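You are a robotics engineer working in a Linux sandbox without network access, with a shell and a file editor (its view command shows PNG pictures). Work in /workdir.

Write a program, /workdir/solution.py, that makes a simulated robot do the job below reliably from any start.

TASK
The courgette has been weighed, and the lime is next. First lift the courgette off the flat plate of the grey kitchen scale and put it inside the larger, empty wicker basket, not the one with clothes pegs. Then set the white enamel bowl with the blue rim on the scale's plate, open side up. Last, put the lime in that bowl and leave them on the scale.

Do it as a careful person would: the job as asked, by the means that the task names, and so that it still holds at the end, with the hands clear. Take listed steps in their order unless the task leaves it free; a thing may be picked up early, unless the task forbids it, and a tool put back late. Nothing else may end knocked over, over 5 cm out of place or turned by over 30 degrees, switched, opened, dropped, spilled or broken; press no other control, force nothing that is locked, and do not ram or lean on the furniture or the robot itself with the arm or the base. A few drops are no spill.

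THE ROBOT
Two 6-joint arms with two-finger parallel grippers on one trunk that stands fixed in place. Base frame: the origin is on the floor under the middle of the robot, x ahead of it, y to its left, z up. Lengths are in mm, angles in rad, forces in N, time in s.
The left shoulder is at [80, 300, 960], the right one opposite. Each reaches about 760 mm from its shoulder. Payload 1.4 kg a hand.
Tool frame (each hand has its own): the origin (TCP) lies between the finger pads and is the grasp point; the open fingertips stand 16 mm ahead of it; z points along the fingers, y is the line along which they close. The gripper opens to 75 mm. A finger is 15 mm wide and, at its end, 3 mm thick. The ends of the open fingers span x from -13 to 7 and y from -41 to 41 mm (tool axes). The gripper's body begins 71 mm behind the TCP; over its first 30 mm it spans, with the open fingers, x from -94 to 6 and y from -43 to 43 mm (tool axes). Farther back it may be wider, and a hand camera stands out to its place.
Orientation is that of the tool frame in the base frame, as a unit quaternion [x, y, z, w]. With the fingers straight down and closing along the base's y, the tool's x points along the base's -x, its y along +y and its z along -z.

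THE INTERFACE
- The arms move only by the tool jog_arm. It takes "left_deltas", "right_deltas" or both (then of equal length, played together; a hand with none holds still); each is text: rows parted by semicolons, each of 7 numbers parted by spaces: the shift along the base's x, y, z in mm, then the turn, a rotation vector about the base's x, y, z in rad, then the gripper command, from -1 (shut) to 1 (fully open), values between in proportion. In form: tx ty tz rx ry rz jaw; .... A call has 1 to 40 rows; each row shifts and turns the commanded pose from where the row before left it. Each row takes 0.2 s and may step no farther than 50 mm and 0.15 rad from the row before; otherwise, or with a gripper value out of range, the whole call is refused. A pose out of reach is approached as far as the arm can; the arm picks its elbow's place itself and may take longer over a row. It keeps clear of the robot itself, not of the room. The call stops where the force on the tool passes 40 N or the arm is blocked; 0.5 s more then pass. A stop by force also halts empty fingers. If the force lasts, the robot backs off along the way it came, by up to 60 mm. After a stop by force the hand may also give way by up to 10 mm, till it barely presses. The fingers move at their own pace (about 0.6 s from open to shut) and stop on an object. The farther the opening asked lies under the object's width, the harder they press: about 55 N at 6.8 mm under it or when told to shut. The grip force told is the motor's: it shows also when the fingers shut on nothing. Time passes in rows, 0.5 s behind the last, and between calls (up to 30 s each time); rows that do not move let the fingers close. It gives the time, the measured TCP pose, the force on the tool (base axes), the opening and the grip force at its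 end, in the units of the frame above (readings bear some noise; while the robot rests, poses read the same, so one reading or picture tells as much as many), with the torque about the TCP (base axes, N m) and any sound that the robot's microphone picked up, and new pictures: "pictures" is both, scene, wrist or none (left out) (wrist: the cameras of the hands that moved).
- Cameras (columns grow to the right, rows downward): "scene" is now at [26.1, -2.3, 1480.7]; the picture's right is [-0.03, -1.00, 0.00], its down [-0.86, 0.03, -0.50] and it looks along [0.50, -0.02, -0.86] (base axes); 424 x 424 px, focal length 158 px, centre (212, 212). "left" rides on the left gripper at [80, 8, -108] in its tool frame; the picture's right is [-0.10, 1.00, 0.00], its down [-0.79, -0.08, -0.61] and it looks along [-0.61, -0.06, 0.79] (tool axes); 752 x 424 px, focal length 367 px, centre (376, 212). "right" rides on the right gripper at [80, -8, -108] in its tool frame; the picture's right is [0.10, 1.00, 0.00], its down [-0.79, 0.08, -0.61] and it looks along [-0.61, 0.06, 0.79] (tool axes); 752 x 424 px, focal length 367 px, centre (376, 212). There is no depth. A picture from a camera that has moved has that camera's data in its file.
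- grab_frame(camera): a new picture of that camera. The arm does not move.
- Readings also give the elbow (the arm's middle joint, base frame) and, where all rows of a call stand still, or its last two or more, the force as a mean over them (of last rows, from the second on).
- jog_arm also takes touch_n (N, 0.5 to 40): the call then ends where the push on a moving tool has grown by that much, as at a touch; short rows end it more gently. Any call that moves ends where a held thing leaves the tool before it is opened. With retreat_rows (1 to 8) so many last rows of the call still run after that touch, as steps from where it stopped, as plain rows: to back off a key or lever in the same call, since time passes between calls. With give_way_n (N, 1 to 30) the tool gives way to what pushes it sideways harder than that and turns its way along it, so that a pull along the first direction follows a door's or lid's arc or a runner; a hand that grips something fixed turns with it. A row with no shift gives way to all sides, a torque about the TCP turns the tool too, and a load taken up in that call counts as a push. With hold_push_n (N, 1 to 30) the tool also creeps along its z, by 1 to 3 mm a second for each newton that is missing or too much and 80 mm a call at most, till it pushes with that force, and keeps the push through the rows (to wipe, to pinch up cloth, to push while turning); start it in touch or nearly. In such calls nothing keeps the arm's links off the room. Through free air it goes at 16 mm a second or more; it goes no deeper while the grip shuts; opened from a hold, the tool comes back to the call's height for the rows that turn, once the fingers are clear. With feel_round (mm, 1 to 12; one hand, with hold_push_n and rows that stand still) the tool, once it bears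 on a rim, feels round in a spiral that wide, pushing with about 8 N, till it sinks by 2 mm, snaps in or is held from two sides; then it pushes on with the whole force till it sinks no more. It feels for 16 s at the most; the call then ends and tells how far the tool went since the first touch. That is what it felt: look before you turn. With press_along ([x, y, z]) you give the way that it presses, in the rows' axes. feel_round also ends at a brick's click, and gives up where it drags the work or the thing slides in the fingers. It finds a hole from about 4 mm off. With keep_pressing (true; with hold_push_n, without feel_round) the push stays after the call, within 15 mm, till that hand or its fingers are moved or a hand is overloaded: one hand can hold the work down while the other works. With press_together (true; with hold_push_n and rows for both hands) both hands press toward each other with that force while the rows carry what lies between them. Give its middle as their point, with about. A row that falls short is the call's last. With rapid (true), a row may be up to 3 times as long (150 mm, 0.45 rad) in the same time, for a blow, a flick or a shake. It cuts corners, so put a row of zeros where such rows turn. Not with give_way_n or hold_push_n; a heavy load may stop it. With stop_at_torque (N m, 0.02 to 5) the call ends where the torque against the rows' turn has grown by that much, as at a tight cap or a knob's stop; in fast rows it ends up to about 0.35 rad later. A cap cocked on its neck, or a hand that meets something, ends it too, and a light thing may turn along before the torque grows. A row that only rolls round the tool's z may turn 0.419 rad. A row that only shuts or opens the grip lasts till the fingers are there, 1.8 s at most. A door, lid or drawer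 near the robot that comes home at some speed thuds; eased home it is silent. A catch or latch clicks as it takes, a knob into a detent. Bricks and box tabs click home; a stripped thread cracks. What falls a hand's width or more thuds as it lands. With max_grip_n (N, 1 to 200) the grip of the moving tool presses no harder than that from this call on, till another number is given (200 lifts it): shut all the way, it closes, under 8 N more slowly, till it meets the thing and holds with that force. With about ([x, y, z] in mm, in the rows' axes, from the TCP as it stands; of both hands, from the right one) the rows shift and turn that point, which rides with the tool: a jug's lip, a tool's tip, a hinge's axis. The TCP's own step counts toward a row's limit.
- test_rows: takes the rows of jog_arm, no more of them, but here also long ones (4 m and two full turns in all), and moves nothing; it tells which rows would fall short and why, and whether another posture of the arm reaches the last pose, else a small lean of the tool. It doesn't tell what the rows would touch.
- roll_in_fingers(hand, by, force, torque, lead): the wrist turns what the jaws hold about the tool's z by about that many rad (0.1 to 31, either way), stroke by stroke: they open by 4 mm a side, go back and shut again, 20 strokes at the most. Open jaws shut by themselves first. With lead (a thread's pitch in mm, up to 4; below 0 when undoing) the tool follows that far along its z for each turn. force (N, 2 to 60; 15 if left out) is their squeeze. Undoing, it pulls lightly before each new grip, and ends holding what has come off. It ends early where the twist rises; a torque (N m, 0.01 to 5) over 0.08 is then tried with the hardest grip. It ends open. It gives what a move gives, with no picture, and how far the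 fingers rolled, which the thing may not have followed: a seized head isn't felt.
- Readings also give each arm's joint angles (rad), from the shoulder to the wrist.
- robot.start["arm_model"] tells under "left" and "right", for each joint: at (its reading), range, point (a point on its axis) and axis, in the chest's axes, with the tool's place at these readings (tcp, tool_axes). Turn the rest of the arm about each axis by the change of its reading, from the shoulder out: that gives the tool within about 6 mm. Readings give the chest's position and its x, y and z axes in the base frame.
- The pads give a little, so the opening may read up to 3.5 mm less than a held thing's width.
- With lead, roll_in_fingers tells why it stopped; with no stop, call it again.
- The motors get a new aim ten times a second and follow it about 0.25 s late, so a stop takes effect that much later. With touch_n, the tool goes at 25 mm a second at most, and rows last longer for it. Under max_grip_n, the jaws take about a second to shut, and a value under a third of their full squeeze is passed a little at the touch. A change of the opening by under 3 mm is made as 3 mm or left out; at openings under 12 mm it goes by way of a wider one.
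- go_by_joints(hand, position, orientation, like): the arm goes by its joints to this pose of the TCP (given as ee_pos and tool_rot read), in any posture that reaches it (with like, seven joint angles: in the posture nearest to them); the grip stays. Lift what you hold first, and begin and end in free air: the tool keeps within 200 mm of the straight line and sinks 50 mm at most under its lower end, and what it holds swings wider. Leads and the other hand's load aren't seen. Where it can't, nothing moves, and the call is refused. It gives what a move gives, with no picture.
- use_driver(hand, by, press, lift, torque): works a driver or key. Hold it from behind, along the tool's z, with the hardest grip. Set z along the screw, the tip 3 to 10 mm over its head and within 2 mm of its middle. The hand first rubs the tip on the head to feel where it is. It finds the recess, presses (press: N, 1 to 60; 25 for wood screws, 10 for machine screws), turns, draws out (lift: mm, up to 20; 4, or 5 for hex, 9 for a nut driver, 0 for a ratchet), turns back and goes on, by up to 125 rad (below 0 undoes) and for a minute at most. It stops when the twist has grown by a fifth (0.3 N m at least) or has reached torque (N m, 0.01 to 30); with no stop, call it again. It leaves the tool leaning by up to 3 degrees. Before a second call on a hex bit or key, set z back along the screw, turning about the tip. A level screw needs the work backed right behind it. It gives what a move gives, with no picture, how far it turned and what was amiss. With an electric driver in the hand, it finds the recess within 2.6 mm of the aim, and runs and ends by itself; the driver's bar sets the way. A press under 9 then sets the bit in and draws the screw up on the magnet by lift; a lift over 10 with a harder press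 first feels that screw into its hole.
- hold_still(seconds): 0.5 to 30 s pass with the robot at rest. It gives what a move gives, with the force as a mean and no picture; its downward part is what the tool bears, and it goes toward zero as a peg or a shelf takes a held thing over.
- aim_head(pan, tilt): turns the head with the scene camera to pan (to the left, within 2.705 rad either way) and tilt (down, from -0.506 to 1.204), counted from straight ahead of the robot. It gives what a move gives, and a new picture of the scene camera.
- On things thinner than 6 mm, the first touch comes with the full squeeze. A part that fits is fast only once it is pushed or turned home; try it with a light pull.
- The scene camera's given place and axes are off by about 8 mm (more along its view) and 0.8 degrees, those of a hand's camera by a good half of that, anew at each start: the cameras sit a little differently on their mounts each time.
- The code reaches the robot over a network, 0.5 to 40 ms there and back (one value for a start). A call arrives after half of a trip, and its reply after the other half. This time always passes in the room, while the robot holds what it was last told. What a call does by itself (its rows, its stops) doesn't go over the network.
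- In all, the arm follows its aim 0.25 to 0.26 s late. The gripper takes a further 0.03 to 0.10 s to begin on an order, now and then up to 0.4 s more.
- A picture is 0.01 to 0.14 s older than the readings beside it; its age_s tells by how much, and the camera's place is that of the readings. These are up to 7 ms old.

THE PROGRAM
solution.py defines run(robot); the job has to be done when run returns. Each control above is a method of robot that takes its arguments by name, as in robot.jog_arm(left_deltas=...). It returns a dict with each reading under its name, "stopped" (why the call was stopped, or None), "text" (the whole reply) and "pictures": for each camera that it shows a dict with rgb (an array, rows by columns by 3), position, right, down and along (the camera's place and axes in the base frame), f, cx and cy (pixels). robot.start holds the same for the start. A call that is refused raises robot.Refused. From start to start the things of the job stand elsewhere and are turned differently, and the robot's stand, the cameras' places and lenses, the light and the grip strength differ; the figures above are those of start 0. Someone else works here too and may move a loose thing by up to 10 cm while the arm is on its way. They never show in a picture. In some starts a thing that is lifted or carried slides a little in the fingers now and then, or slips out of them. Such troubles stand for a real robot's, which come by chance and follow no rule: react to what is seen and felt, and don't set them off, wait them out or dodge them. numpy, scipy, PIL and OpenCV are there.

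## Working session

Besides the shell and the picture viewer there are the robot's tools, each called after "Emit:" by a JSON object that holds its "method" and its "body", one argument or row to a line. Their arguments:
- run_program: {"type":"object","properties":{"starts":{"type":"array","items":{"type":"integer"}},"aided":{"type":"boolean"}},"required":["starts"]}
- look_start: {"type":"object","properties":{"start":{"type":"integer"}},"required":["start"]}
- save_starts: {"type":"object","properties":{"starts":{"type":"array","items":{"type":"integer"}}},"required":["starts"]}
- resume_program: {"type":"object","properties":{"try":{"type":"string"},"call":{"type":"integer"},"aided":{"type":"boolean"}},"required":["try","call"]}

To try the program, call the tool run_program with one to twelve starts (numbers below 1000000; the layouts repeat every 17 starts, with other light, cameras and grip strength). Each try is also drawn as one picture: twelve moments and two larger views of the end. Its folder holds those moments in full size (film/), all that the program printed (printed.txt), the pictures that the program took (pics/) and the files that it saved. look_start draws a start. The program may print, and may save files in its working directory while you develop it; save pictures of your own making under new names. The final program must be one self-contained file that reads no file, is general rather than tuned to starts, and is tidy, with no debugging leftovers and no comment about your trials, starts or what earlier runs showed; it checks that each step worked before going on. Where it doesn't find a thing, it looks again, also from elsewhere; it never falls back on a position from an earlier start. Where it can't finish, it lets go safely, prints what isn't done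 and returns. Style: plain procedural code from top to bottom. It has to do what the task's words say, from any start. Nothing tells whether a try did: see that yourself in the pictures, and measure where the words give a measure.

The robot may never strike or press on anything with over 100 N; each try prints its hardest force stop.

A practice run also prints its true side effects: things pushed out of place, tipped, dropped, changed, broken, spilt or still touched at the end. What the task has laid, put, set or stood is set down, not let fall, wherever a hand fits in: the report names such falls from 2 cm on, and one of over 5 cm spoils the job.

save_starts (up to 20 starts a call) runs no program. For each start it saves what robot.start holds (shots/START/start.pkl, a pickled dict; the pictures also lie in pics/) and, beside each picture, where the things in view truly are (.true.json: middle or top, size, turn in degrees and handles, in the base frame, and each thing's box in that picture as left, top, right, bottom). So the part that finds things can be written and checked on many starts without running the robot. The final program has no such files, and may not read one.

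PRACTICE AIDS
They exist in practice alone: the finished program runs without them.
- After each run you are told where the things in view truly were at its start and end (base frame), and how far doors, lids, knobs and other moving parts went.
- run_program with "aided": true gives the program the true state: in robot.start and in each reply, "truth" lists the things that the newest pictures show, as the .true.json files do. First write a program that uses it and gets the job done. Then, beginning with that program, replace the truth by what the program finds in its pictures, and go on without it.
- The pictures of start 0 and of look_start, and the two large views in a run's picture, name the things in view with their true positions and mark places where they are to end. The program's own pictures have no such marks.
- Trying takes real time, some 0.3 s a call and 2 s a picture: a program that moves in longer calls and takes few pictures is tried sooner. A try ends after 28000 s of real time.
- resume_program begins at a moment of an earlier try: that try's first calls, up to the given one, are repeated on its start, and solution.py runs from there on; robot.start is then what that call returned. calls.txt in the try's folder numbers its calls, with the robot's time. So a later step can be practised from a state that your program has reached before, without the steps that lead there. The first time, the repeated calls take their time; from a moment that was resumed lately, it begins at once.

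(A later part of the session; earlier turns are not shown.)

Emit:
{"method": "run_program", "body": {
  "starts": [36,37,38,39,40,41,42,47],
  "aided": true
}}

```text
start 36: the program ran to its end; ended at 178 s after 97 calls; force stops 0; side effects: none; picture: runs/013_start36/film.png
truly, at the start (base frame, mm): courgette middle [650.0, 43.0, 966.0], turned -90.0 degrees; mending basket middle [635.0, -298.0, 965.0], turned 30.0 degrees; enamel bowl middle [676.0, 450.0, 961.0], turned 3.0 degrees; kitchen scale pan top [658.0, 43.0, 943.0], turned -90.0 degrees; lime middle [546.0, 179.0, 948.0], turned -113.0 degrees; kitchen scale middle [640.0, 43.0, 934.0], turned -90.0 degrees; card laundry ticket middle [810.0, 360.0, 925.0], turned -90.0 degrees; cells drawer middle [817.0, 345.0, 772.0], slid to 0.0 (shut 0.0, open 460.0)
truly, at the end (base frame, mm): courgette middle [645.0, -311.0, 954.0], turned -126.0 degrees; mending basket middle [640.0, -310.0, 965.0], turned 27.0 degrees; enamel bowl middle [665.0, 36.0, 979.0], turned -17.0 degrees; lime middle [686.0, 38.0, 970.0], turned 163.0 degrees
truly, parts that move: cells drawer slides from 0 (shut) to 460 (open) mm: 0 at the start, 0 to 0 on the way, 0 at the end; pegs drawer slides from 0 (shut) to 460 (open) mm: 0.2 at the start, 0.2 to 0.2 on the way, 0.2 at the end; peg leg ck turns from 0 (shut) to 17 (open) degrees: -0 at the start, -0 to -0 on the way, -0 at the end; peg leg cl turns from 0 (shut) to 17 (open) degrees: -0 at the start, -0 to -0 on the way, -0 at the end; moisture meter switch turns from 0 (shut) to 36 (open) degrees: -0 at the start, -0 to -0 on the way, -0 at the end; kitchen scale tare button slides from 0 (shut) to 2 (open) mm: -0 at the start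, -0 to -0 on the way, -0 at the end; pods drawer slides from 0 (shut) to 460 (open) mm: 0 at the start, 0 to 0 on the way, 0 at the end; tealights drawer slides from 0 (shut) to 460 (open) mm: 0 at the start, 0 to 0 on the way, 0 at the end

start 37: the program ran to its end; ended at 177 s after 99 calls; force stops 0; side effects: none; picture: runs/013_start37/film.png
truly, at the start (base frame, mm): courgette middle [550.0, -95.0, 966.0], turned -90.0 degrees; mending basket middle [545.0, -411.0, 965.0], turned 160.0 degrees; enamel bowl middle [494.0, 330.0, 961.0], turned 106.0 degrees; kitchen scale pan top [558.0, -95.0, 943.0], turned -90.0 degrees; lime middle [608.0, 78.0, 948.0], turned 118.0 degrees; kitchen scale middle [540.0, -95.0, 934.0], turned -90.0 degrees; card laundry ticket middle [710.0, 310.0, 925.0], turned -90.0 degrees; cells drawer middle [717.0, 295.0, 772.0], slid to 0.0 (shut 0.0, open 460.0); pegs drawer middle [717.0, -360.0, 772.0], slid to 0.2 (shut 0.0, open 460.0); laundry pod middle [734.0, -170.0, 933.0], turned -76.0 degrees
truly, at the end (base frame, mm): courgette middle [546.0, -409.0, 954.0], turned -170.0 degrees; mending basket middle [545.0, -411.0, 965.0], turned 160.0 degrees; enamel bowl middle [549.0, -85.0, 979.0], turned 99.0 degrees; kitchen scale pan top [558.0, -95.0, 943.0], turned -90.0 degrees; lime middle [556.0, -91.0, 970.0], turned 139.0 degrees; rechargeable cell middle [511.0, 591.0, 932.0], turned -96.0 degrees; leak alarm middle [533.0, 750.0, 938.0], turned -90.0 degrees; rechargeable cell middle [561.0, 591.0, 932.0], turned -89.0 degrees
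truly, parts that move: cells drawer slides from 0 (shut) to 460 (open) mm: 0 at the start, 0 to 0 on the way, 0 at the end; pegs drawer slides from 0 (shut) to 460 (open) mm: 0.2 at the start, 0.2 to 0.2 on the way, 0.2 at the end; kitchen scale tare button slides from 0 (shut) to 2 (open) mm: -0 at the start, -0 to -0 on the way, -0 at the end; peg leg cn turns from 0 (shut) to 17 (open) degrees: -0 at the start, -0 to -0 on the way, -0 at the end; peg leg ck turns from 0 (shut) to 17 (open) degrees: -0 at the start, -0 to -0 on the way, -0 at the end; peg leg co turns from 0 (shut) to 17 (open) degrees: -0 at the start, -0 to -0 on the way, -0 at the end; peg leg cl turns from 0 (shut) to 17 (open) degrees: -0 at the start, -0 to -0 on the way, -0 at the end; moisture meter switch turns from 0 (shut) to 36 (open) degrees: -0 at the start, -0 to -0 on the way, -0 at the end

start 38: the program ran to its end; ended at 184 s after 99 calls; force stops 0; side effects: none; picture: runs/013_start38/film.png
truly, at the start (base frame, mm): courgette middle [600.0, -34.0, 966.0], turned -90.0 degrees; mending basket middle [558.0, -346.0, 965.0], turned 79.0 degrees; enamel bowl middle [614.0, 368.0, 961.0], turned 152.0 degrees; kitchen scale pan top [608.0, -34.0, 943.0], turned -90.0 degrees; lime middle [612.0, 117.0, 948.0], turned 160.0 degrees; card laundry ticket middle [760.0, 260.0, 925.0], turned -90.0 degrees; kitchen scale middle [590.0, -34.0, 934.0], turned -90.0 degrees; cells drawer middle [767.0, 245.0, 772.0], slid to 0.0 (shut 0.0, open 460.0); card laundry ticket middle [820.0, 260.0, 925.0], turned -95.0 degrees; leak alarm middle [583.0, 700.0, 938.0], turned -90.0 degrees
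truly, at the end (base frame, mm): courgette middle [556.0, -346.0, 954.0], turned -128.0 degrees; mending basket middle [558.0, -346.0, 965.0], turned 79.0 degrees; enamel bowl middle [610.0, -31.0, 979.0], turned 137.0 degrees; kitchen scale pan top [608.0, -34.0, 943.0], turned -90.0 degrees; lime middle [622.0, -39.0, 970.0], turned 174.0 degrees; rechargeable cell middle [561.0, 541.0, 932.0], turned -96.0 degrees
truly, parts that move: cells drawer slides from 0 (shut) to 460 (open) mm: 0 at the start, 0 to 0 on the way, 0 at the end; peg leg ck turns from 0 (shut) to 17 (open) degrees: -0 at the start, -0 to -0 on the way, -0 at the end; peg leg cl turns from 0 (shut) to 17 (open) degrees: -0 at the start, -0 to -0 on the way, -0 at the end; peg leg cn turns from 0 (shut) to 17 (open) degrees: -0 at the start, -0 to -0 on the way, -0 at the end; kitchen scale tare button slides from 0 (shut) to 2 (open) mm: -0 at the start, -0 to -0 on the way, -0 at the end; pegs drawer slides from 0 (shut) to 460 (open) mm: 0.2 at the start, 0.2 to 0.2 on the way, 0.2 at the end; pods drawer slides from 0 (shut) to 460 (open) mm: 0 at the start, 0 to 0 on the way, 0 at the end; leak alarm switch turns from 0 (shut) to 36 (open) degrees: -0 at the start, -0 to -0 on the way, -0 at the end

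start 39: the program ran to its end; ended at 177 s after 103 calls; force stops 0; side effects: none; picture: runs/013_start39/film.png
truly, at the start (base frame, mm): courgette middle [585.0, 0.0, 966.0], turned -90.0 degrees; mending basket middle [549.0, -360.0, 965.0], turned 12.0 degrees; enamel bowl middle [500.0, 366.0, 961.0], turned -11.0 degrees; kitchen scale pan top [593.0, 0.0, 943.0], turned -90.0 degrees; lime middle [550.0, 176.0, 948.0], turned 0.0 degrees; rechargeable cell middle [511.0, 641.0, 932.0], turned -96.0 degrees; kitchen scale middle [575.0, 0.0, 934.0], turned -90.0 degrees; card laundry ticket middle [710.0, 360.0, 925.0], turned -90.0 degrees; pegs drawer middle [717.0, -310.0, 772.0], slid to 0.2 (shut 0.0, open 460.0); cells drawer middle [717.0, 345.0, 772.0], slid to 0.0 (shut 0.0, open 460.0); rechargeable cell middle [561.0, 641.0, 932.0], turned -89.0 degrees
truly, at the end (base frame, mm): courgette middle [552.0, -366.0, 955.0], turned -137.0 degrees; mending basket middle [549.0, -360.0, 965.0], turned 12.0 degrees; enamel bowl middle [602.0, -5.0, 979.0], turned -3.0 degrees; kitchen scale pan top [593.0, 0.0, 943.0], turned -90.0 degrees; lime middle [619.0, -32.0, 970.0], turned -26.0 degrees; rechargeable cell middle [511.0, 641.0, 932.0], turned -96.0 degrees; rechargeable cell middle [561.0, 641.0, 932.0], turned -89.0 degrees; leak alarm middle [533.0, 800.0, 938.0], turned -90.0 degrees
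truly, parts that move: pegs drawer slides from 0 (shut) to 460 (open) mm: 0.2 at the start, 0.2 to 0.2 on the way, 0.2 at the end; cells drawer slides from 0 (shut) to 460 (open) mm: 0 at the start, 0 to 0 on the way, 0 at the end; peg leg cn turns from 0 (shut) to 17 (open) degrees: -0 at the start, -0 to -0 on the way, -0 at the end; peg leg cl turns from 0 (shut) to 17 (open) degrees: -0 at the start, -0 to -0 on the way, -0 at the end; peg leg co turns from 0 (shut) to 17 (open) degrees: -0 at the start, -0 to -0 on the way, -0 at the end; kitchen scale tare button slides from 0 (shut) to 2 (open) mm: -0 at the start, -0 to -0 on the way, -0 at the end; peg leg ck turns from 0 (shut) to 17 (open) degrees: -0 at the start, -0 to -0 on the way, -0 at the end; moisture meter switch turns from 0 (shut) to 36 (open) degrees: -0 at the start, -0 to -0 on the way, -0 at the end

start 40: the program ran to its end; ended at 195 s after 104 calls; force stops 0; side effects: none; picture: runs/013_start40/film.png
truly, at the start (base frame, mm): courgette middle [600.0, -124.0, 966.0], turned -90.0 degrees; mending basket middle [590.0, -459.0, 965.0], turned -135.0 degrees; enamel bowl middle [565.0, 230.0, 961.0], turned 130.0 degrees; kitchen scale pan top [608.0, -124.0, 943.0], turned -90.0 degrees; lime middle [501.0, 13.0, 948.0], turned 177.0 degrees; kitchen scale middle [590.0, -124.0, 934.0], turned -90.0 degrees; card laundry ticket middle [760.0, 310.0, 925.0], turned -90.0 degrees; cells drawer middle [767.0, 295.0, 772.0], slid to 0.0 (shut 0.0, open 460.0); pegs drawer middle [767.0, -360.0, 772.0], slid to 0.2 (shut 0.0, open 460.0); laundry pod middle [784.0, -170.0, 933.0], turned -76.0 degrees; card laundry ticket middle [820.0, 310.0, 925.0], turned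 -95.0 degrees
truly, at the end (base frame, mm): courgette middle [586.0, -474.0, 954.0], turned 16.0 degrees; mending basket middle [582.0, -459.0, 965.0], turned -132.0 degrees; enamel bowl middle [604.0, -134.0, 979.0], turned 100.0 degrees; kitchen scale pan top [608.0, -124.0, 943.0], turned -90.0 degrees; lime middle [633.0, -110.0, 970.0], turned 124.0 degrees; rechargeable cell middle [561.0, 591.0, 932.0], turned -96.0 degrees
truly, parts that move: cells drawer slides from 0 (shut) to 460 (open) mm: 0 at the start, 0 to 0 on the way, 0 at the end; pegs drawer slides from 0 (shut) to 460 (open) mm: 0.2 at the start, 0.2 to 0.2 on the way, 0.2 at the end; kitchen scale tare button slides from 0 (shut) to 2 (open) mm: -0 at the start, -0 to -0 on the way, -0 at the end; moisture meter switch turns from 0 (shut) to 36 (open) degrees: -0 at the start, -0 to -0 on the way, -0 at the end; pods drawer slides from 0 (shut) to 460 (open) mm: 0 at the start, 0 to 0 on the way, 0 at the end; label printer print button slides from 0 (shut) to 3 (open) mm: -0 at the start, -0 to -0 on the way, -0 at the end

start 41: the program ran to its end; ended at 224 s after 129 calls; force stops 0; side effects: none; picture: runs/013_start41/film.png
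truly, at the start (base frame, mm): courgette middle [550.0, -123.0, 966.0], turned -90.0 degrees; mending basket middle [546.0, -450.0, 965.0], turned -62.0 degrees; enamel bowl middle [567.0, 308.0, 961.0], turned -79.0 degrees; kitchen scale pan top [558.0, -123.0, 943.0], turned -90.0 degrees; lime middle [499.0, 135.0, 948.0], turned 146.0 degrees; kitchen scale middle [540.0, -123.0, 934.0], turned -90.0 degrees; cells drawer middle [717.0, 295.0, 772.0], slid to 0.0 (shut 0.0, open 460.0); pegs drawer middle [717.0, -360.0, 772.0], slid to 0.2 (shut 0.0, open 460.0); laundry pod middle [734.0, -170.0, 933.0], turned -76.0 degrees
truly, at the end (base frame, mm): courgette middle [584.0, -393.0, 954.0], turned -93.0 degrees; mending basket middle [576.0, -388.0, 965.0], turned -63.0 degrees; enamel bowl middle [567.0, -122.0, 979.0], turned -109.0 degrees; kitchen scale pan top [558.0, -123.0, 943.0], turned -90.0 degrees; lime middle [566.0, -121.0, 970.0], turned 118.0 degrees; rechargeable cell middle [511.0, 591.0, 932.0], turned -96.0 degrees; leak alarm middle [533.0, 750.0, 938.0], turned -90.0 degrees; rechargeable cell middle [561.0, 591.0, 932.0], turned -89.0 degrees
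truly, parts that move: cells drawer slides from 0 (shut) to 460 (open) mm: 0 at the start, 0 to 0 on the way, 0 at the end; pegs drawer slides from 0 (shut) to 460 (open) mm: 0.2 at the start, 0.2 to 0.2 on the way, 0.2 at the end; kitchen scale tare button slides from 0 (shut) to 2 (open) mm: -0 at the start, -0 to -0 on the way, -0 at the end; peg leg ck turns from 0 (shut) to 17 (open) degrees: -0 at the start, -0 to -0 on the way, -0 at the end; peg leg cl turns from 0 (shut) to 17 (open) degrees: -0 at the start, -0 to -0 on the way, -0 at the end; moisture meter switch turns from 0 (shut) to 36 (open) degrees: -0 at the start, -0 to -0 on the way, -0 at the end; tealights drawer slides from 0 (shut) to 460 (open) mm: 0 at the start, 0 to 0 on the way, 0 at the end

start 42: the program ran to its end; ended at 180 s after 101 calls; force stops 0; side effects: none; picture: runs/013_start42/film.png
truly, at the start (base frame, mm): courgette middle [550.0, 72.0, 966.0], turned -90.0 degrees; mending basket middle [525.0, -294.0, 965.0], turned -163.0 degrees; enamel bowl middle [496.0, 468.0, 961.0], turned -8.0 degrees; kitchen scale pan top [558.0, 72.0, 943.0], turned -90.0 degrees; lime middle [500.0, 247.0, 948.0], turned 17.0 degrees; kitchen scale middle [540.0, 72.0, 934.0], turned -90.0 degrees; rechargeable cell middle [511.0, 641.0, 932.0], turned -96.0 degrees; card laundry ticket middle [710.0, 360.0, 925.0], turned -90.0 degrees; cells drawer middle [717.0, 345.0, 772.0], slid to 0.0 (shut 0.0, open 460.0); rechargeable cell middle [561.0, 641.0, 932.0], turned -89.0 degrees; pegs drawer middle [717.0, -310.0, 772.0], slid to 0.2 (shut 0.0, open 460.0)
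truly, at the end (base frame, mm): courgette middle [525.0, -294.0, 954.0], turned -134.0 degrees; mending basket middle [525.0, -294.0, 965.0], turned -163.0 degrees; enamel bowl middle [571.0, 68.0, 979.0], turned 4.0 degrees; kitchen scale pan top [558.0, 72.0, 943.0], turned -90.0 degrees; lime middle [598.0, 58.0, 970.0], turned -9.0 degrees; rechargeable cell middle [511.0, 641.0, 932.0], turned -96.0 degrees; rechargeable cell middle [561.0, 641.0, 932.0], turned -89.0 degrees
truly, parts that move: cells drawer slides from 0 (shut) to 460 (open) mm: 0 at the start, 0 to 0 on the way, 0 at the end; pegs drawer slides from 0 (shut) to 460 (open) mm: 0.2 at the start, 0.2 to 0.2 on the way, 0.2 at the end; peg leg ck turns from 0 (shut) to 17 (open) degrees: -0 at the start, -0 to -0 on the way, -0 at the end; peg leg cn turns from 0 (shut) to 17 (open) degrees: -0 at the start, -0 to -0 on the way, -0 at the end; peg leg cl turns from 0 (shut) to 17 (open) degrees: -0 at the start, -0 to -0 on the way, -0 at the end; peg leg co turns from 0 (shut) to 17 (open) degrees: -0 at the start, -0 to -0 on the way, -0 at the end; kitchen scale tare button slides from 0 (shut) to 2 (open) mm: -0 at the start, -0 to -0 on the way, -0 at the end; moisture meter switch turns from 0 (shut) to 36 (open) degrees: -0 at the start, -0 to -0 on the way, -0 at the end

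start 47: the program ran to its end; ended at 177 s after 100 calls; force stops 0; side effects: none; picture: runs/013_start47/film.png
truly, at the start (base frame, mm): courgette middle [600.0, 21.0, 966.0], turned -90.0 degrees; mending basket middle [584.0, -340.0, 965.0], turned -54.0 degrees; enamel bowl middle [600.0, 353.0, 961.0], turned -87.0 degrees; kitchen scale pan top [608.0, 21.0, 943.0], turned -90.0 degrees; lime middle [574.0, 178.0, 948.0], turned -51.0 degrees; kitchen scale middle [590.0, 21.0, 934.0], turned -90.0 degrees; card laundry ticket middle [760.0, 310.0, 925.0], turned -90.0 degrees; cells drawer middle [767.0, 295.0, 772.0], slid to 0.0 (shut 0.0, open 460.0); card laundry ticket middle [820.0, 310.0, 925.0], turned -95.0 degrees
truly, at the end (base frame, mm): courgette middle [581.0, -334.0, 954.0], turned 157.0 degrees; mending basket middle [584.0, -340.0, 965.0], turned -54.0 degrees; enamel bowl middle [610.0, 17.0, 979.0], turned -98.0 degrees; kitchen scale pan top [608.0, 21.0, 943.0], turned -90.0 degrees; lime middle [625.0, -4.0, 970.0], turned -23.0 degrees
truly, parts that move: cells drawer slides from 0 (shut) to 460 (open) mm: 0 at the start, 0 to 0 on the way, 0 at the end; peg leg cn turns from 0 (shut) to 17 (open) degrees: -0 at the start, -0 to -0 on the way, -0 at the end; peg leg cl turns from 0 (shut) to 17 (open) degrees: -0 at the start, -0 to -0 on the way, -0 at the end; peg leg co turns from 0 (shut) to 17 (open) degrees: -0 at the start, -0 to -0 on the way, -0 at the end; pegs drawer slides from 0 (shut) to 460 (open) mm: 0.2 at the start, 0.2 to 0.2 on the way, 0.2 at the end; peg leg ck turns from 0 (shut) to 17 (open) degrees: -0 at the start, -0 to -0 on the way, -0 at the end; kitchen scale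 tare button slides from 0 (shut) to 2 (open) mm: -0 at the start, -0 to -0 on the way, -0 at the end; pods drawer slides from 0 (shut) to 460 (open) mm: 0 at the start, 0 to 0 on the way, 0 at the end
```

```bash
cd /workdir && ls && wc -l src/*.py && python summ.py 013 | cut -c1-260 | head -120
```

```text
base.py
cam.pkl
data.py
dev.sh
ed.py
feas.py
feat.py
kin.py
lib.py
mont.py
ov.py
pics
plan_test.py
reach.py
rect.py
runs
shots
show.py
solution.py
src
src_old
src_v2
start0
summ.py
t_arm.py
t_arm2.py
t_cal.py
t_cg.py
t_fs.py
t_grip.py
t_hov.py
t_len.py
t_scene.py
t_scene0.py
t_scene1.py
t_wrist.py
tab.py
   94 src/a_head.py
  180 src/b_geom.py
  188 src/c_see.py
  165 src/d_plan.py
   72 src/dev_log.py
  162 src/e_move.py
  201 src/f_look.py
  194 src/g_task.py
 1256 total
013_start36 
   co: op39.9 low4 e[-8 -2 5] z959 t3 
   bo: op4.6 low1 e[-8 -7 1] z987 t10 
   li: op44.8 low-6 e[-5 -2 -4] z984 t37
013_start37 
   co: op41.0 low-4 e[-10 3 2] z955 t14 
   bo: op2.7 low4 e[-15 -3 3] z984 t6 
   li: op44.9 low-10 e[-23 3 -2] z970 t0
013_start38 
   co: op41.4 low6 e[7 8 7] z955 t9 
   bo: op6.1 low2 e[-12 3 3] z983 t5 
   li: op46.5 low-8 e[-16 8 -3] z974 t11
013_start39 
   co: op41.1 low9 e[-10 7 8] z957 t14 
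   bo: moved-bo op2.8 low1 e[-18 3 2] z983 t4 
   li: op44.5 low-10 e[-11 3 -4] z973 t28
013_start40 
   co: op41.2 slid39/34 low12 e[32 -1 1] z976 t21 
   bo: moved-bo op6.4 unseen low-4 e[7 8 -1] z988 t11 
   li: op46.9 low-3 e[-4 -9 -5] z974 t42
013_start41 
   co: op40.6 moved-ba low-6 e[-3 1 1] z955 t3 
   bo: op8.0 slid23/16 low8 e[-11 6 7] z984 t6 
   bo: op7.4 low2 e[-9 3 1] z981 t2 
   li: op50.3 low-5 e[-10 -3 -4] z971 t13
013_start42 
   co: op41.9 low9 e[23 10 1] z960 t15 
   bo: op2.7 low-1 e[-9 7 -2] z979 t1 
   li: op44.3 low-1 e[-9 10 -4] z974 t29
013_start47 
   co: op42.2 slid17/11 low-5 e[11 -7 -17] z973 t35 
   bo: op3.7 low4 e[-2 3 2] z985 t7 
   li: op44.4 low-6 e[2 3 -3] z975 t24
```

```bash
cd /workdir && cat src/a_head.py src/b_geom.py src/c_see.py
```

```text
"""Courgette from the scale into the big basket, bowl onto the scale, lime into the bowl.

The head camera finds the things by fitting their outlines, and checks each step before the next
one begins. From the hands' pictures the program learns how far the joints and the head camera
are off, and so corrects its aim.

Lengths are in mm. A pose is a pair (position, rotation matrix) in the base frame; most
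geometry functions also take whole arrays of poses, so that many candidates are judged at once.
`things` maps names to poses, and `arm` is a dict with the state of one arm (see new_arm).
"""
import cv2
import numpy as np
from numpy.lib.stride_tricks import sliding_window_view
from scipy.linalg import block_diag
from scipy.ndimage import maximum_filter1d
from scipy.spatial.transform import Rotation

X, Y, Z = np.eye(3)
ORIGIN = np.zeros(3), np.eye(3)
rad = np.radians

# The job: what goes where, in this order.
GOAL = {"courgette": "basket", "bowl": "scale", "lime": "bowl"}
TRIES = 6

# The room and the things. A thing's origin is its middle and its x axis its length.
WORKTOP = 925.0
WORK_AREA = np.array([600.0, 0.0]), 240, 660            # middle, half depth, half width
HALF_HEIGHT = {"scale": 9.0, "basket": 40.0, "bowl": 35.5, "lime": 23.0, "courgette": 23.0}
FLOOR = {"scale": 18.0, "basket": 6.0, "bowl": 5.0}     # height of what it carries, over its foot
PLATE = np.array([18.0, 0.0, 9.0])                      # middle of the plate, from the scale's
BOWL_RIM, BOWL_FOOT, BOWL_LEAN = 81.0, 57.0, rad(20)

# Their looks: round things as (x, radius) of balls in a row, the others as level edges
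# (half length, half width, corner radius, z).
BODY = {"lime": [(-9, 20.5), (0, 24.0), (9, 20.5)],
        "courgette": [(-83, 20.0), *[(x, 20.8 - 0.02 * x) for x in range(-70, 71, 14)], (82, 15.0), (95, 9.0)]}
TOP_EDGE = {"scale": (111, 86, 15, 9), "basket": (118, 89, 35, 41), "bowl": (85, 85, 85, 35)}
FOOT_EDGE = {"basket": (100, 70, 30, -38), "bowl": (62, 62, 62, -32)}
BLUE_LINE = (82, 82, 82, 33)
COLOUR = {"basket": "wicker", "bowl": "light", "scale": "light", "courgette": "green", "lime": "green"}
YAWS = {"basket": rad(np.arange(0, 180, 10)), "scale": rad(np.arange(-30, 31, 10)), "bowl": [0.0],
        "courgette": rad(np.arange(0, 360, 10)), "lime": rad([0, 60, 120])}
LEAST_MERIT = {"basket": 0.42, "bowl": 0.5, "scale": 0.35, "courgette": 0.33, "lime": 0.35}

# Looking.
HEAD_VIEWS = [(0.0, 0.75), (0.55, 0.65), (-0.55, 0.65)]
LOOK_FAR, LOOK_NEAR = 75.0, 42.0                        # how far short of a grasp the hand looks
OVERLOOK = np.array([-40.0, 0.0, 165.0])                # where the hand sees a whole thing best
SPOKES = np.array([v / np.linalg.norm(v) for v in np.mgrid[-1:2, -1:2, -1:2].reshape(3, -1).T if v.any()])

# Learning. Each slot of the belief has six unknowns: an arm's joint errors, or else a shift along
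# x, y, z and a turn about them. A doubt is the covariance of six such numbers.
SLOT = {name: slice(6 * i, 6 * i + 6) for i, name in enumerate(["head", "left", "right", *COLOUR])}
MOUNT_DOUBT = np.diag([4.5, 4.5, 7, 0.008, 0.008, 0.008]) ** 2
JOINT_DOUBT = np.diag(rad([1, 1.1, 1.5, 2, 1.7, 1.7])) ** 2
SEARCH_DOUBT = np.diag([12, 12, 10, 0.003, 0.003, 0.3]) ** 2
LOST_DOUBT = np.diag([25, 25, 12, 0.12, 0.12, 0.25]) ** 2
HELD_DOUBT = np.diag([3, 3, 3, 0.04, 0.04, 0.04]) ** 2
HEAD_NOISE = {"basket": [3, 3, 1, 0.01, 0.01, 0.025], "bowl": [6, 4, 1, 0.01, 0.01, 0.01],
              "scale": [2.5, 2.5, 1, 0.005, 0.005, 0.015], "courgette": [4, 4, 2, 0.01, 0.01, 0.05],
              "lime": [3, 3, 2, 0.01, 0.01, 0.4]}
HAND_NOISE = {"basket": [3, 3, 3, 0.015, 0.015, 0.015], "bowl": [2.5, 2.5, 2.5, 0.015, 0.015, 0.015],
              "scale": [2.5, 2.5, 2.5, 0.008, 0.008, 0.008], "courgette": [10, 2, 2, 0.1, 0.04, 0.03],
              "lime": [2, 2, 2, 0.1, 0.1, 0.1]}

# The arms: joints are swing, shoulder, elbow, wrist pitch, wrist yaw and roll.
SIDE = {"left": 1, "right": -1}
UPPER_ARM, FOREARM, WRIST, ELBOW_CRANK = 264.0, 252.2, 74.0, 0.2402
TOOL = np.array([44.0, 0.0, 166.2])
FINGERS_DOWN = np.diag([-1.0, 1.0, -1.0])
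JOINT_LOW = np.array([-2.5, -1.5, ELBOW_CRANK + 0.25, -1.52, -1.52, -2.04])
JOINT_HIGH = np.array([2.5, 2.0, 3.0, 1.52, 1.52, 2.04])
RAISE = np.array([0.0, -1.0, 0.0, 0.0, 0.0, 0.0])       # the shoulder alone lifts the hand
PARKED = np.array([1.3, -0.2, 1.7, 0.9, 0.0, 0.0])      # swung aside, out of the head's view
HEADROOM = 24.0                                         # room kept to everything while travelling

# The hand as balls in the tool frame: (x, z, radius) for a finger, (x, y, z, radius) for the rest.
FINGER = [(4, 14.5, 1.5), (-5, 14.5, 1.5), (4, 0, 3), (-13, 0, 3), (3, -15, 4), (-28, -15, 4),
          (1, -30, 6), (-24, -30, 6), (-48, -30, 6), (-1, -45, 8), (-40, -45, 8), (-72, -45, 8),
          (-3, -58, 10), (-45, -58, 10), (-90, -58, 10)]
PALM = [(x, y, -80, 12) for x in (-6, -44, -84) for y in (-32, 0, 32)]
MOTOR = [(-44, 0, z, 31) for z in (-110, -140, -170)]
CAMERA = [(84, 0, -113, 21)] + [(x, 0, -114, 8) for x in (58, 42, 26, 10)]
TIPS = 8                                                # so many balls come first as the fingertips
LENS = np.array([80.0, 0.0, -108.0])

# Gripping.
WIDEST = 75.0
OPENING = {"courgette": 75.0, "bowl": 55.0, "lime": 75.0}
RELEASE = {"courgette": 62.0, "bowl": 30.0, "lime": 68.0}
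GRIP_FORCE = {"courgette": 22.0, "bowl": 35.0, "lime": 18.0}
HELD_WIDTH = {"courgette": (28.0, 54.0), "bowl": (0.8, 16.0), "lime": (34.0, 64.0)}


# ---------------------------------------------------------------- geometry

def turn(axis, angle):
    """Rotation matrices about a unit axis."""
    angle = np.asarray(angle, float)[..., None, None]
    cross = np.cross(axis, -np.eye(3))
    return np.eye(3) + np.sin(angle) * cross + (1 - np.cos(angle)) * cross @ cross


def apply(R, vector):
    return np.einsum("...ij,...j->...i", R, vector)


def placed(pose, points):
    """Points given in the frame of a pose, in the outer frame."""
    return pose[0][..., None, :] + points @ np.swapaxes(pose[1], -1, -2)


def compose(outer, inner):
    return outer[0] + apply(outer[1], inner[0]), outer[1] @ inner[1]


def inverse(pose):
    back = np.swapaxes(pose[1], -1, -2)
    return -apply(back, pose[0]), back


def subset(pose, index):
    return pose[0][index], pose[1][index]


def heading(R):
    return np.arctan2(R[1, 0], R[0, 0])


def combinations(*values):
    return [grid.ravel() for grid in np.meshgrid(*values, indexing="ij")]


def unit(vectors):
    return vectors / (np.linalg.norm(vectors, axis=-1, keepdims=True) + 1e-9)


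def ramp(value, low, high):
    return np.clip((value - low) / (high - low), 0, 1)


def angle_between(R, other):
    return np.arccos(np.clip((R * other).sum((-1, -2)) / 2 - 0.5, -1, 1))


def nudged(pose, step):
    """A pose shifted by the first three numbers of a step, and turned by the last three."""
    return pose[0] + step[..., :3], Rotation.from_rotvec(step[..., 3:]).as_matrix() @ pose[1]


def step_between(pose, other):
    turned = Rotation.from_matrix(other[1] @ np.swapaxes(pose[1], -1, -2)).as_rotvec()
    return np.concatenate([other[0] - pose[0], turned], -1)


def arm_base(arm):
    return np.array([60.0, 300.0 * SIDE[arm["hand"]], 960.0])


def bias(arm):
    """How far the joints are believed to stand from their readings."""
    return arm["belief"][arm["hand"]]


def arm_points(arm, q):
    """Shoulder, elbow, wrist pitch joint and wrist yaw joint at joint angles q."""
    upper = np.pi / 2 - q[..., 1]
    fore = upper + ELBOW_CRANK - q[..., 2]
    last = np.pi / 2 - q[..., 1:4].sum(-1)
    slopes = np.stack([0 * upper, upper, fore, last], -1)[..., None]
    outward = turn(Z, q[..., 0])[..., None, :, 0]
    links = np.array([[20.0], [UPPER_ARM], [FOREARM], [WRIST]])
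    return arm_base(arm) + np.cumsum(links * (np.cos(slopes) * outward + np.sin(slopes) * Z), -2)


def tool_at(arm, q):
    R = (turn(Z, q[..., 0]) @ turn(Y, q[..., 1:4].sum(-1) - np.pi) @ turn(X, q[..., 4])
         @ turn(Z, q[..., 5]) @ FINGERS_DOWN)
    return arm_points(arm, q)[..., 3, :] + R @ TOOL, R


def joints_for(arm, pose):
    """Joint angles for tool poses, and by how many mm those stay inside the arm's limits."""
    p, R = pose
    wrist = p - R @ TOOL - arm_base(arm)
    swing = np.arctan2(wrist[..., 1], wrist[..., 0])
    R = turn(Z, -swing) @ R
    yaw = np.arcsin(np.clip(R[..., 1, 2], -1, 1))
    pitch = np.arctan2(-R[..., 0, 2], -R[..., 2, 2])
    R = turn(Y, -pitch) @ R
    roll = np.arctan2(-R[..., 0, 1], -R[..., 0, 0])
    out = np.hypot(wrist[..., 0], wrist[..., 1]) - 20 + WRIST * np.sin(pitch)
    up = wrist[..., 2] + WRIST * np.cos(pitch)
    span = np.hypot(out, up)
    bend = np.arccos(np.clip((span**2 - UPPER_ARM**2 - FOREARM**2) / (2 * UPPER_ARM * FOREARM), -1, 1))
    shoulder = np.arctan2(out, up) - np.arctan2(FOREARM * np.sin(bend), UPPER_ARM + FOREARM * np.cos(bend))
    elbow = bend + ELBOW_CRANK
    q = np.stack([swing, shoulder, elbow, pitch + np.pi - shoulder - elbow, yaw, roll], -1)
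    read = q - bias(arm)
    stretch_room = (UPPER_ARM + FOREARM) * (1 - np.cos(np.maximum(read[..., 2] - ELBOW_CRANK, 0) / 2))
    return q, np.minimum(stretch_room, 300 * (JOINT_HIGH[3:] - abs(read[..., 3:])).min(-1))


def hand_balls(opening):
    fingers = [(x, side * (opening / 2 + r), z, r) for x, z, r in FINGER for side in (-1, 1)]
    return np.array(fingers + PALM + MOTOR + CAMERA, float)


def thing_balls(name):
    """A thing that gets carried, as balls in its own frame."""
    if name == "lime":
        return np.array([(-6, 0, 0, 23), (6, 0, 0, 23)], float)
    if name == "courgette":
        return np.array([(x, 0, 0, 22) for x in range(-82, 60, 20)] + [(78, 0, 0, 15), (98, 0, 0, 7)], float)
    return np.array([(r * np.cos(a), r * np.sin(a), z, 3) for a in rad(np.arange(0, 360, 20))
                     for r, z in ((BOWL_FOOT, -32.5), (BOWL_RIM, 32.5))])


def outside_rectangle(points, half_x, half_y, corner):
    """Signed distance in plan from a rectangle with round corners."""
    u, v = abs(points[..., 0]) - half_x + corner, abs(points[..., 1]) - half_y + corner
    return np.hypot(np.maximum(u, 0), np.maximum(v, 0)) + np.minimum(np.maximum(u, v), 0) - corner


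def distance_to(name, pose, points):
    """How far points lie from a thing; of a basket or bowl, from its wall."""
    local = (points - pose[0]) @ pose[1]
    x, y, z = np.moveaxis(local, -1, 0)
    if name == "scale":
        side, top = outside_rectangle(local, 110, 85, 15), z - 9
        return np.hypot(np.maximum(side, 0), np.maximum(top, 0)) + np.minimum(np.maximum(side, top), 0)
    if name == "basket":
        level = np.clip(z, -40, 33)
        side = outside_rectangle(local, 108 + 0.12 * level, 79 + 0.1 * level, 28)
        return np.hypot(side, np.maximum(z - 33, 0)) - 7
    if name == "bowl":
        out, up, flare = np.hypot(x, y) - BOWL_FOOT, z + 33, BOWL_RIM - BOWL_FOOT
        along = np.clip((out * flare + up * 66) / (flare**2 + 66**2), 0, 1)
        return np.hypot(out - along * flare, up - along * 66) - 3
    behind, ahead = (-6, 6) if name == "lime" else (-82, 82)
    return np.sqrt((x - np.clip(x, behind, ahead))**2 + y**2 + z**2) - 23


def gaps(pose, balls, things, ground=WORKTOP):
    """For each ball at each pose, the room left to the things and to the ground."""
    points = placed(pose, balls[:, :3])
    room = points[..., 2] - ground
    for name, where in things.items():
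        room = np.minimum(room, distance_to(name, where, points))
    return room - balls[:, 3]


def without(things, *names):
    return {name: pose for name, pose in things.items() if name not in names}


def lies_over(points, name, pose):
    """Whether points lie, in plan, over the scale or within the basket or bowl."""
    local = (points - pose[0]) @ pose[1]
    if name == "bowl":
        return np.hypot(local[..., 0], local[..., 1]) < BOWL_RIM - 15
    return outside_rectangle(local, *{"scale": (110, 85), "basket": (100, 70)}[name], 20) < 0


def resting_height(name, pose, things):
    """Height of a thing's middle if it rests at these places on whatever is there."""
    feet = placed(pose, np.outer([-35, 35] if name == "courgette" else [0], X))
    height = np.full(feet.shape[:-1], WORKTOP)
    for carrier in {"courgette": ("scale", "basket"), "bowl": ("scale",), "lime": FLOOR}.get(name, ()):
        if carrier in things:
            floor = things[carrier][0][2] - HALF_HEIGHT[carrier] + FLOOR[carrier]
            height = np.where(lies_over(feet, carrier, things[carrier]), floor, height)
    return height.mean(-1) + HALF_HEIGHT[name]


# ---------------------------------------------------------------- fitting outlines to pictures

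def colour_maps(rgb):
    """How green, wicker-coloured, blue and light each pixel is, with the colour cast taken out."""
    image = cv2.GaussianBlur(rgb.astype(np.float32), (0, 0), 0.6) + 1
    top = image.max(-1)
    grey = image[(np.ptp(image, axis=-1) <= 0.35 * top) & (top > 25) & (top < 240)]
    if len(grey):
        image /= np.median(grey / grey.mean(1, keepdims=True), 0)
    r, g, b = np.moveaxis(image, -1, 0)
    bright = cv2.dilate(np.maximum(r, g), cv2.getStructuringElement(cv2.MORPH_ELLIPSE, (5, 5))) + 10
    green = ramp(np.minimum(g - 0.65 * r - 0.35 * b, g - b) / bright, 0.04, 0.3)
    wicker = ramp(np.minimum(r - b, 2 * (g - b)) / bright, 0.1, 0.42) * (1 - green)
    blue = ramp((b - np.maximum(r, g)) / (b + 10), 0.02, 0.3)
    light = np.log(image.min(-1) * (1 - 0.8 * wicker) + 12) / 0.6
    return {"green": green, "wicker": wicker, "blue": blue, "light": light}


def view_of(picture, near):
    """A picture made ready for fitting; `near` for that of a hand."""
    view = {key: picture[key] for key in ("f", "cx", "cy")} | colour_maps(picture["rgb"])
    camera = np.array(picture["position"]), np.array([picture["right"], picture["down"], picture["along"]]).T
    return view | {"near": near, "camera": camera, "hidden": np.zeros(picture["rgb"].shape[:2], np.uint8)}


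def project(view, points):
    """Columns, rows and depths of points in a picture."""
    x, y, depth = np.moveaxis((points - view["camera"][0]) @ view["camera"][1], -1, 0)
    zoom = view["f"] / np.maximum(depth, 10)
    return view["cx"] - 0.5 + x * zoom, view["cy"] - 0.5 + y * zoom, depth


def hide(view, pose, balls, margin):
    """The view with what a convex group of balls covers marked as unknown."""
    corners = (balls[:, None, :3] + (balls[:, None, 3:] + margin) * SPOKES).reshape(-1, 3)
    column, row, depth = project(view, placed(pose, corners))
    hidden = view["hidden"].copy()
    if (depth > 10).any():
        cv2.fillConvexPoly(hidden, cv2.convexHull(np.c_[column, row][depth > 10].astype(np.int32)), 1)
    return view | {"hidden": hidden}


def hide_others(view, name, things):
    """Hide the things that may cover this one, or be taken for a part of it."""
    for other in {"scale": ("bowl", "courgette"), "courgette": ("lime",), "lime": ("courgette",)}.get(name, ()):
        if other in things:
            view = hide(view, things[other], thing_balls(other), 4)
    if name in BODY and "basket" in things:
        top, foot = [np.c_[ring(*edge["basket"])[0], np.zeros(48)] for edge in (TOP_EDGE, FOOT_EDGE)]
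        whole, mouth = [hide(view, things["basket"], edge, 0)["hidden"]
                        for edge in (np.vstack([top, foot]), top * [0.88, 0.84, 1, 1])]
        view = view | {"hidden": view["hidden"] | (whole > mouth)}
    return view


def ring(half_x, half_y, corner, z, count=48):
    """Evenly spaced points round a level rectangle with round corners, and its direction there."""
    angles = rad(np.arange(0.5, 361))
    arcs = np.c_[np.cos(angles), np.sin(angles)]
    line = np.sign(arcs) * [half_x - corner, half_y - corner] + corner * arcs
    run = np.r_[0, np.cumsum(np.linalg.norm(np.diff(line, axis=0), axis=1))]
    x, y, angle = [np.interp(np.arange(count) / count * run[-1], run, part) for part in (*line.T, angles)]
    return np.c_[x, y, np.full(count, z)], np.c_[-np.sin(angle), np.cos(angle), np.zeros(count)]


def round_outline(name, eye):
    """The sides and the two ends of a row of balls, seen from the eye."""
    balls, cap = np.array(BODY[name]), np.arange(-75, 76, 25)
    index = np.r_[np.tile(np.arange(len(balls)), 2), np.repeat([0, -1], len(cap))]
    angle = rad(np.r_[np.repeat([90, -90], len(balls)), cap + 180, cap])[:, None]
    centres, radius = balls[index, :1] * X, balls[index, 1:]
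    back = unit(eye - centres)
    side = unit(np.cross(back, X))
    sine = np.minimum(radius / np.linalg.norm(eye - centres, axis=-1, keepdims=True), 0.9)
    outward = np.sqrt(1 - sine**2) * (np.cos(angle) * np.cross(side, back) + np.sin(angle) * side) + sine * back
    return centres + radius * outward, outward


def walled_outline(name, eye):
    """The top edge, or the foot where the outer wall faces the eye."""
    points, along = ring(*TOP_EDGE[name])
    if name in FOOT_EDGE:
        foot, foot_along = ring(*FOOT_EDGE[name])
        facing = ((eye - points) * np.cross(along, points - foot)).sum(-1, keepdims=True) > 0
        points, along = np.where(facing, foot, points), np.where(facing, foot_along, along)
    return points, unit(np.cross(along, eye - points))


def rim_outline(eye):
    """The bowl's blue line. Seen edge-on, its far part is of no use and is put at the eye."""
    points, along = ring(*BLUE_LINE)
    ray = eye - points
    useful = (ray[..., 2:] > 18) | ((ray * np.cross(along, Z)).sum(-1, keepdims=True) > 0)
    return np.where(useful, points, eye), useful * unit(np.cross(along, ray))


def outline(view, name, pose):
    """Points on a thing's outline as the camera would see it, and the way out of it at each."""
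    eye = placed(inverse(pose), view["camera"][0][None])
    if name == "bowl" and view["near"]:
        points, outward = rim_outline(eye)
    else:
        points, outward = round_outline(name, eye) if name in BODY else walled_outline(name, eye)
    return placed(pose, points), outward @ np.swapaxes(pose[1], -1, -2)


def edges(view, name, points, outward, offsets, blur):
    """How well the picture shows the thing's edge at these offsets from points; nan where unknown.

    The filter uses up 2 * blur offsets at either end.
    """
    colour = "blue" if name == "bowl" and view["near"] else COLOUR[name]
    column, row, depth = project(view, points[..., None, :] + offsets[:, None] * outward[..., None, :])
    where = [np.float32(part).reshape(len(points), -1) for part in (np.where(depth > 10, column, -9), row)]
    image = np.where(view["hidden"], np.float32("nan"), view[colour])
    profile = cv2.remap(image, *where, cv2.INTER_LINEAR, borderValue=np.nan).reshape(row.shape)
    steps = np.arange(-2 * blur, 2 * blur + 1) / blur
    kernel = (1 - steps**2 if colour == "blue" else -steps) * np.exp(-steps**2 / 2)
    kernel -= kernel.mean()
    return sliding_window_view(profile, len(kernel), -1) @ (kernel / kernel[kernel > 0].sum())


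def refine(view, name, pose, expected, doubt):
    """Pull a pose onto the edges in a picture, held toward the expected one within the doubt.

    Gives a fit: the pose; the share of the outline that agrees with the picture; as its merit,
    that share less half of the share that is in view and does not agree; and how firmly the
    edges hold the pose, and how they still pull on it.
    """
    pace, coarse = (0.5, 1.0) if view["near"] else (1.2, 1.5)
    spring = np.linalg.inv(doubt)
    for reach in (16, 12, 9, 7, 6, 5, 5):
        points, outward = outline(view, name, pose)
        half = int(reach * coarse / pace)
        strength = edges(view, name, points, outward, pace * np.arange(-half - 6, half + 7), 3)
        in_view, strength = np.isfinite(strength[:, half]), np.nan_to_num(strength)
        best = (strength / (1 + np.linspace(-1, 1, 2 * half + 1)**2)).argmax(-1)
        weight = in_view * ramp(strength[np.arange(len(best)), best], 0.15, 0.5) / (1 + (2 * best / half - 2)**4)
        slopes = np.c_[outward, np.cross(points - pose[0], outward)]
        weighted = slopes.T * weight / (2.5 * coarse)**2
        firmness, pull = weighted @ slopes, weighted @ (best - half) * pace
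        step = np.linalg.solve(firmness + spring, pull + spring @ step_between(pose, expected))
        pose = nudged(pose, step)
    return {"pose": pose, "agrees": weight.mean(), "merit": 1.5 * weight.mean() - 0.5 * in_view.mean(),
            "firmness": firmness, "pull": pull - firmness @ step}


def best_guesses(view, name, guesses, apart):
    """Score all guesses roughly, and give the best few that differ."""
    scores, chosen = [], []
    for part in np.array_split(np.arange(len(guesses[0])), 1 + len(guesses[0]) // 500):
        points, outward = outline(view, name, subset(guesses, part))
        strength = edges(view, name, points[:, ::2], outward[:, ::2], 4.0 * np.arange(-4, 5), 1)
        liking = ramp(np.nan_to_num(strength) * [0.7, 0.9, 1, 0.9, 0.7], 0.1, 0.7).max(-1)
        scores.append(np.maximum(liking, 0.25 * np.isnan(strength[..., 2])).mean(-1))
    scores = np.concatenate(scores)
    while len(chosen) < 8 and scores.max() >= 0:
        p, R = subset(guesses, scores.argmax())
        scores[(np.linalg.norm(guesses[0] - p, axis=1) < apart) & (guesses[1][..., 0] @ R[:, 0] > 0.8)] = -1
        chosen.append((p, R))
    return chosen


def find_in(view, name, things, area):
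    """The best fit of a thing that rests somewhere in an area."""
    middle, half_x, half_y = area
    x, y, yaw = combinations(np.arange(-half_x, half_x + 1, 15), np.arange(-half_y, half_y + 1, 15), YAWS[name])
    p, R = np.c_[x + middle[0], y + middle[1], 0 * x], turn(Z, yaw)
    p = p + np.outer(resting_height(name, (p, R), things), Z)
    view, doubt = hide_others(view, name, things), SEARCH_DOUBT + LOST_DOUBT * view["near"]
    fits = [refine(view, name, guess, guess, doubt) for guess in best_guesses(view, name, (p, R), 20)]
    return max(fits, key=lambda fit: fit["merit"])


def find_near(view, name, pose, doubt):
    """The best fit of a thing that is expected at a pose, within a doubt."""
    guesses = nudged(pose, np.random.default_rng(0).multivariate_normal(np.zeros(6), doubt, 400))
    fits = [refine(view, name, guess, pose, doubt) for guess in [pose, *best_guesses(view, name, guesses, 8)]]
    astray = [step_between(pose, fit["pose"]) for fit in fits]
    return fits[np.argmax([fit["merit"] - 0.006 * step @ np.linalg.solve(doubt, step)
                           for fit, step in zip(fits, astray)])]


def convincing(fit, share):
    """Whether that share of the outline agrees, and most of what is in view."""
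    return fit["agrees"] > share and fit["merit"] > 0.6 * fit["agrees"]
```

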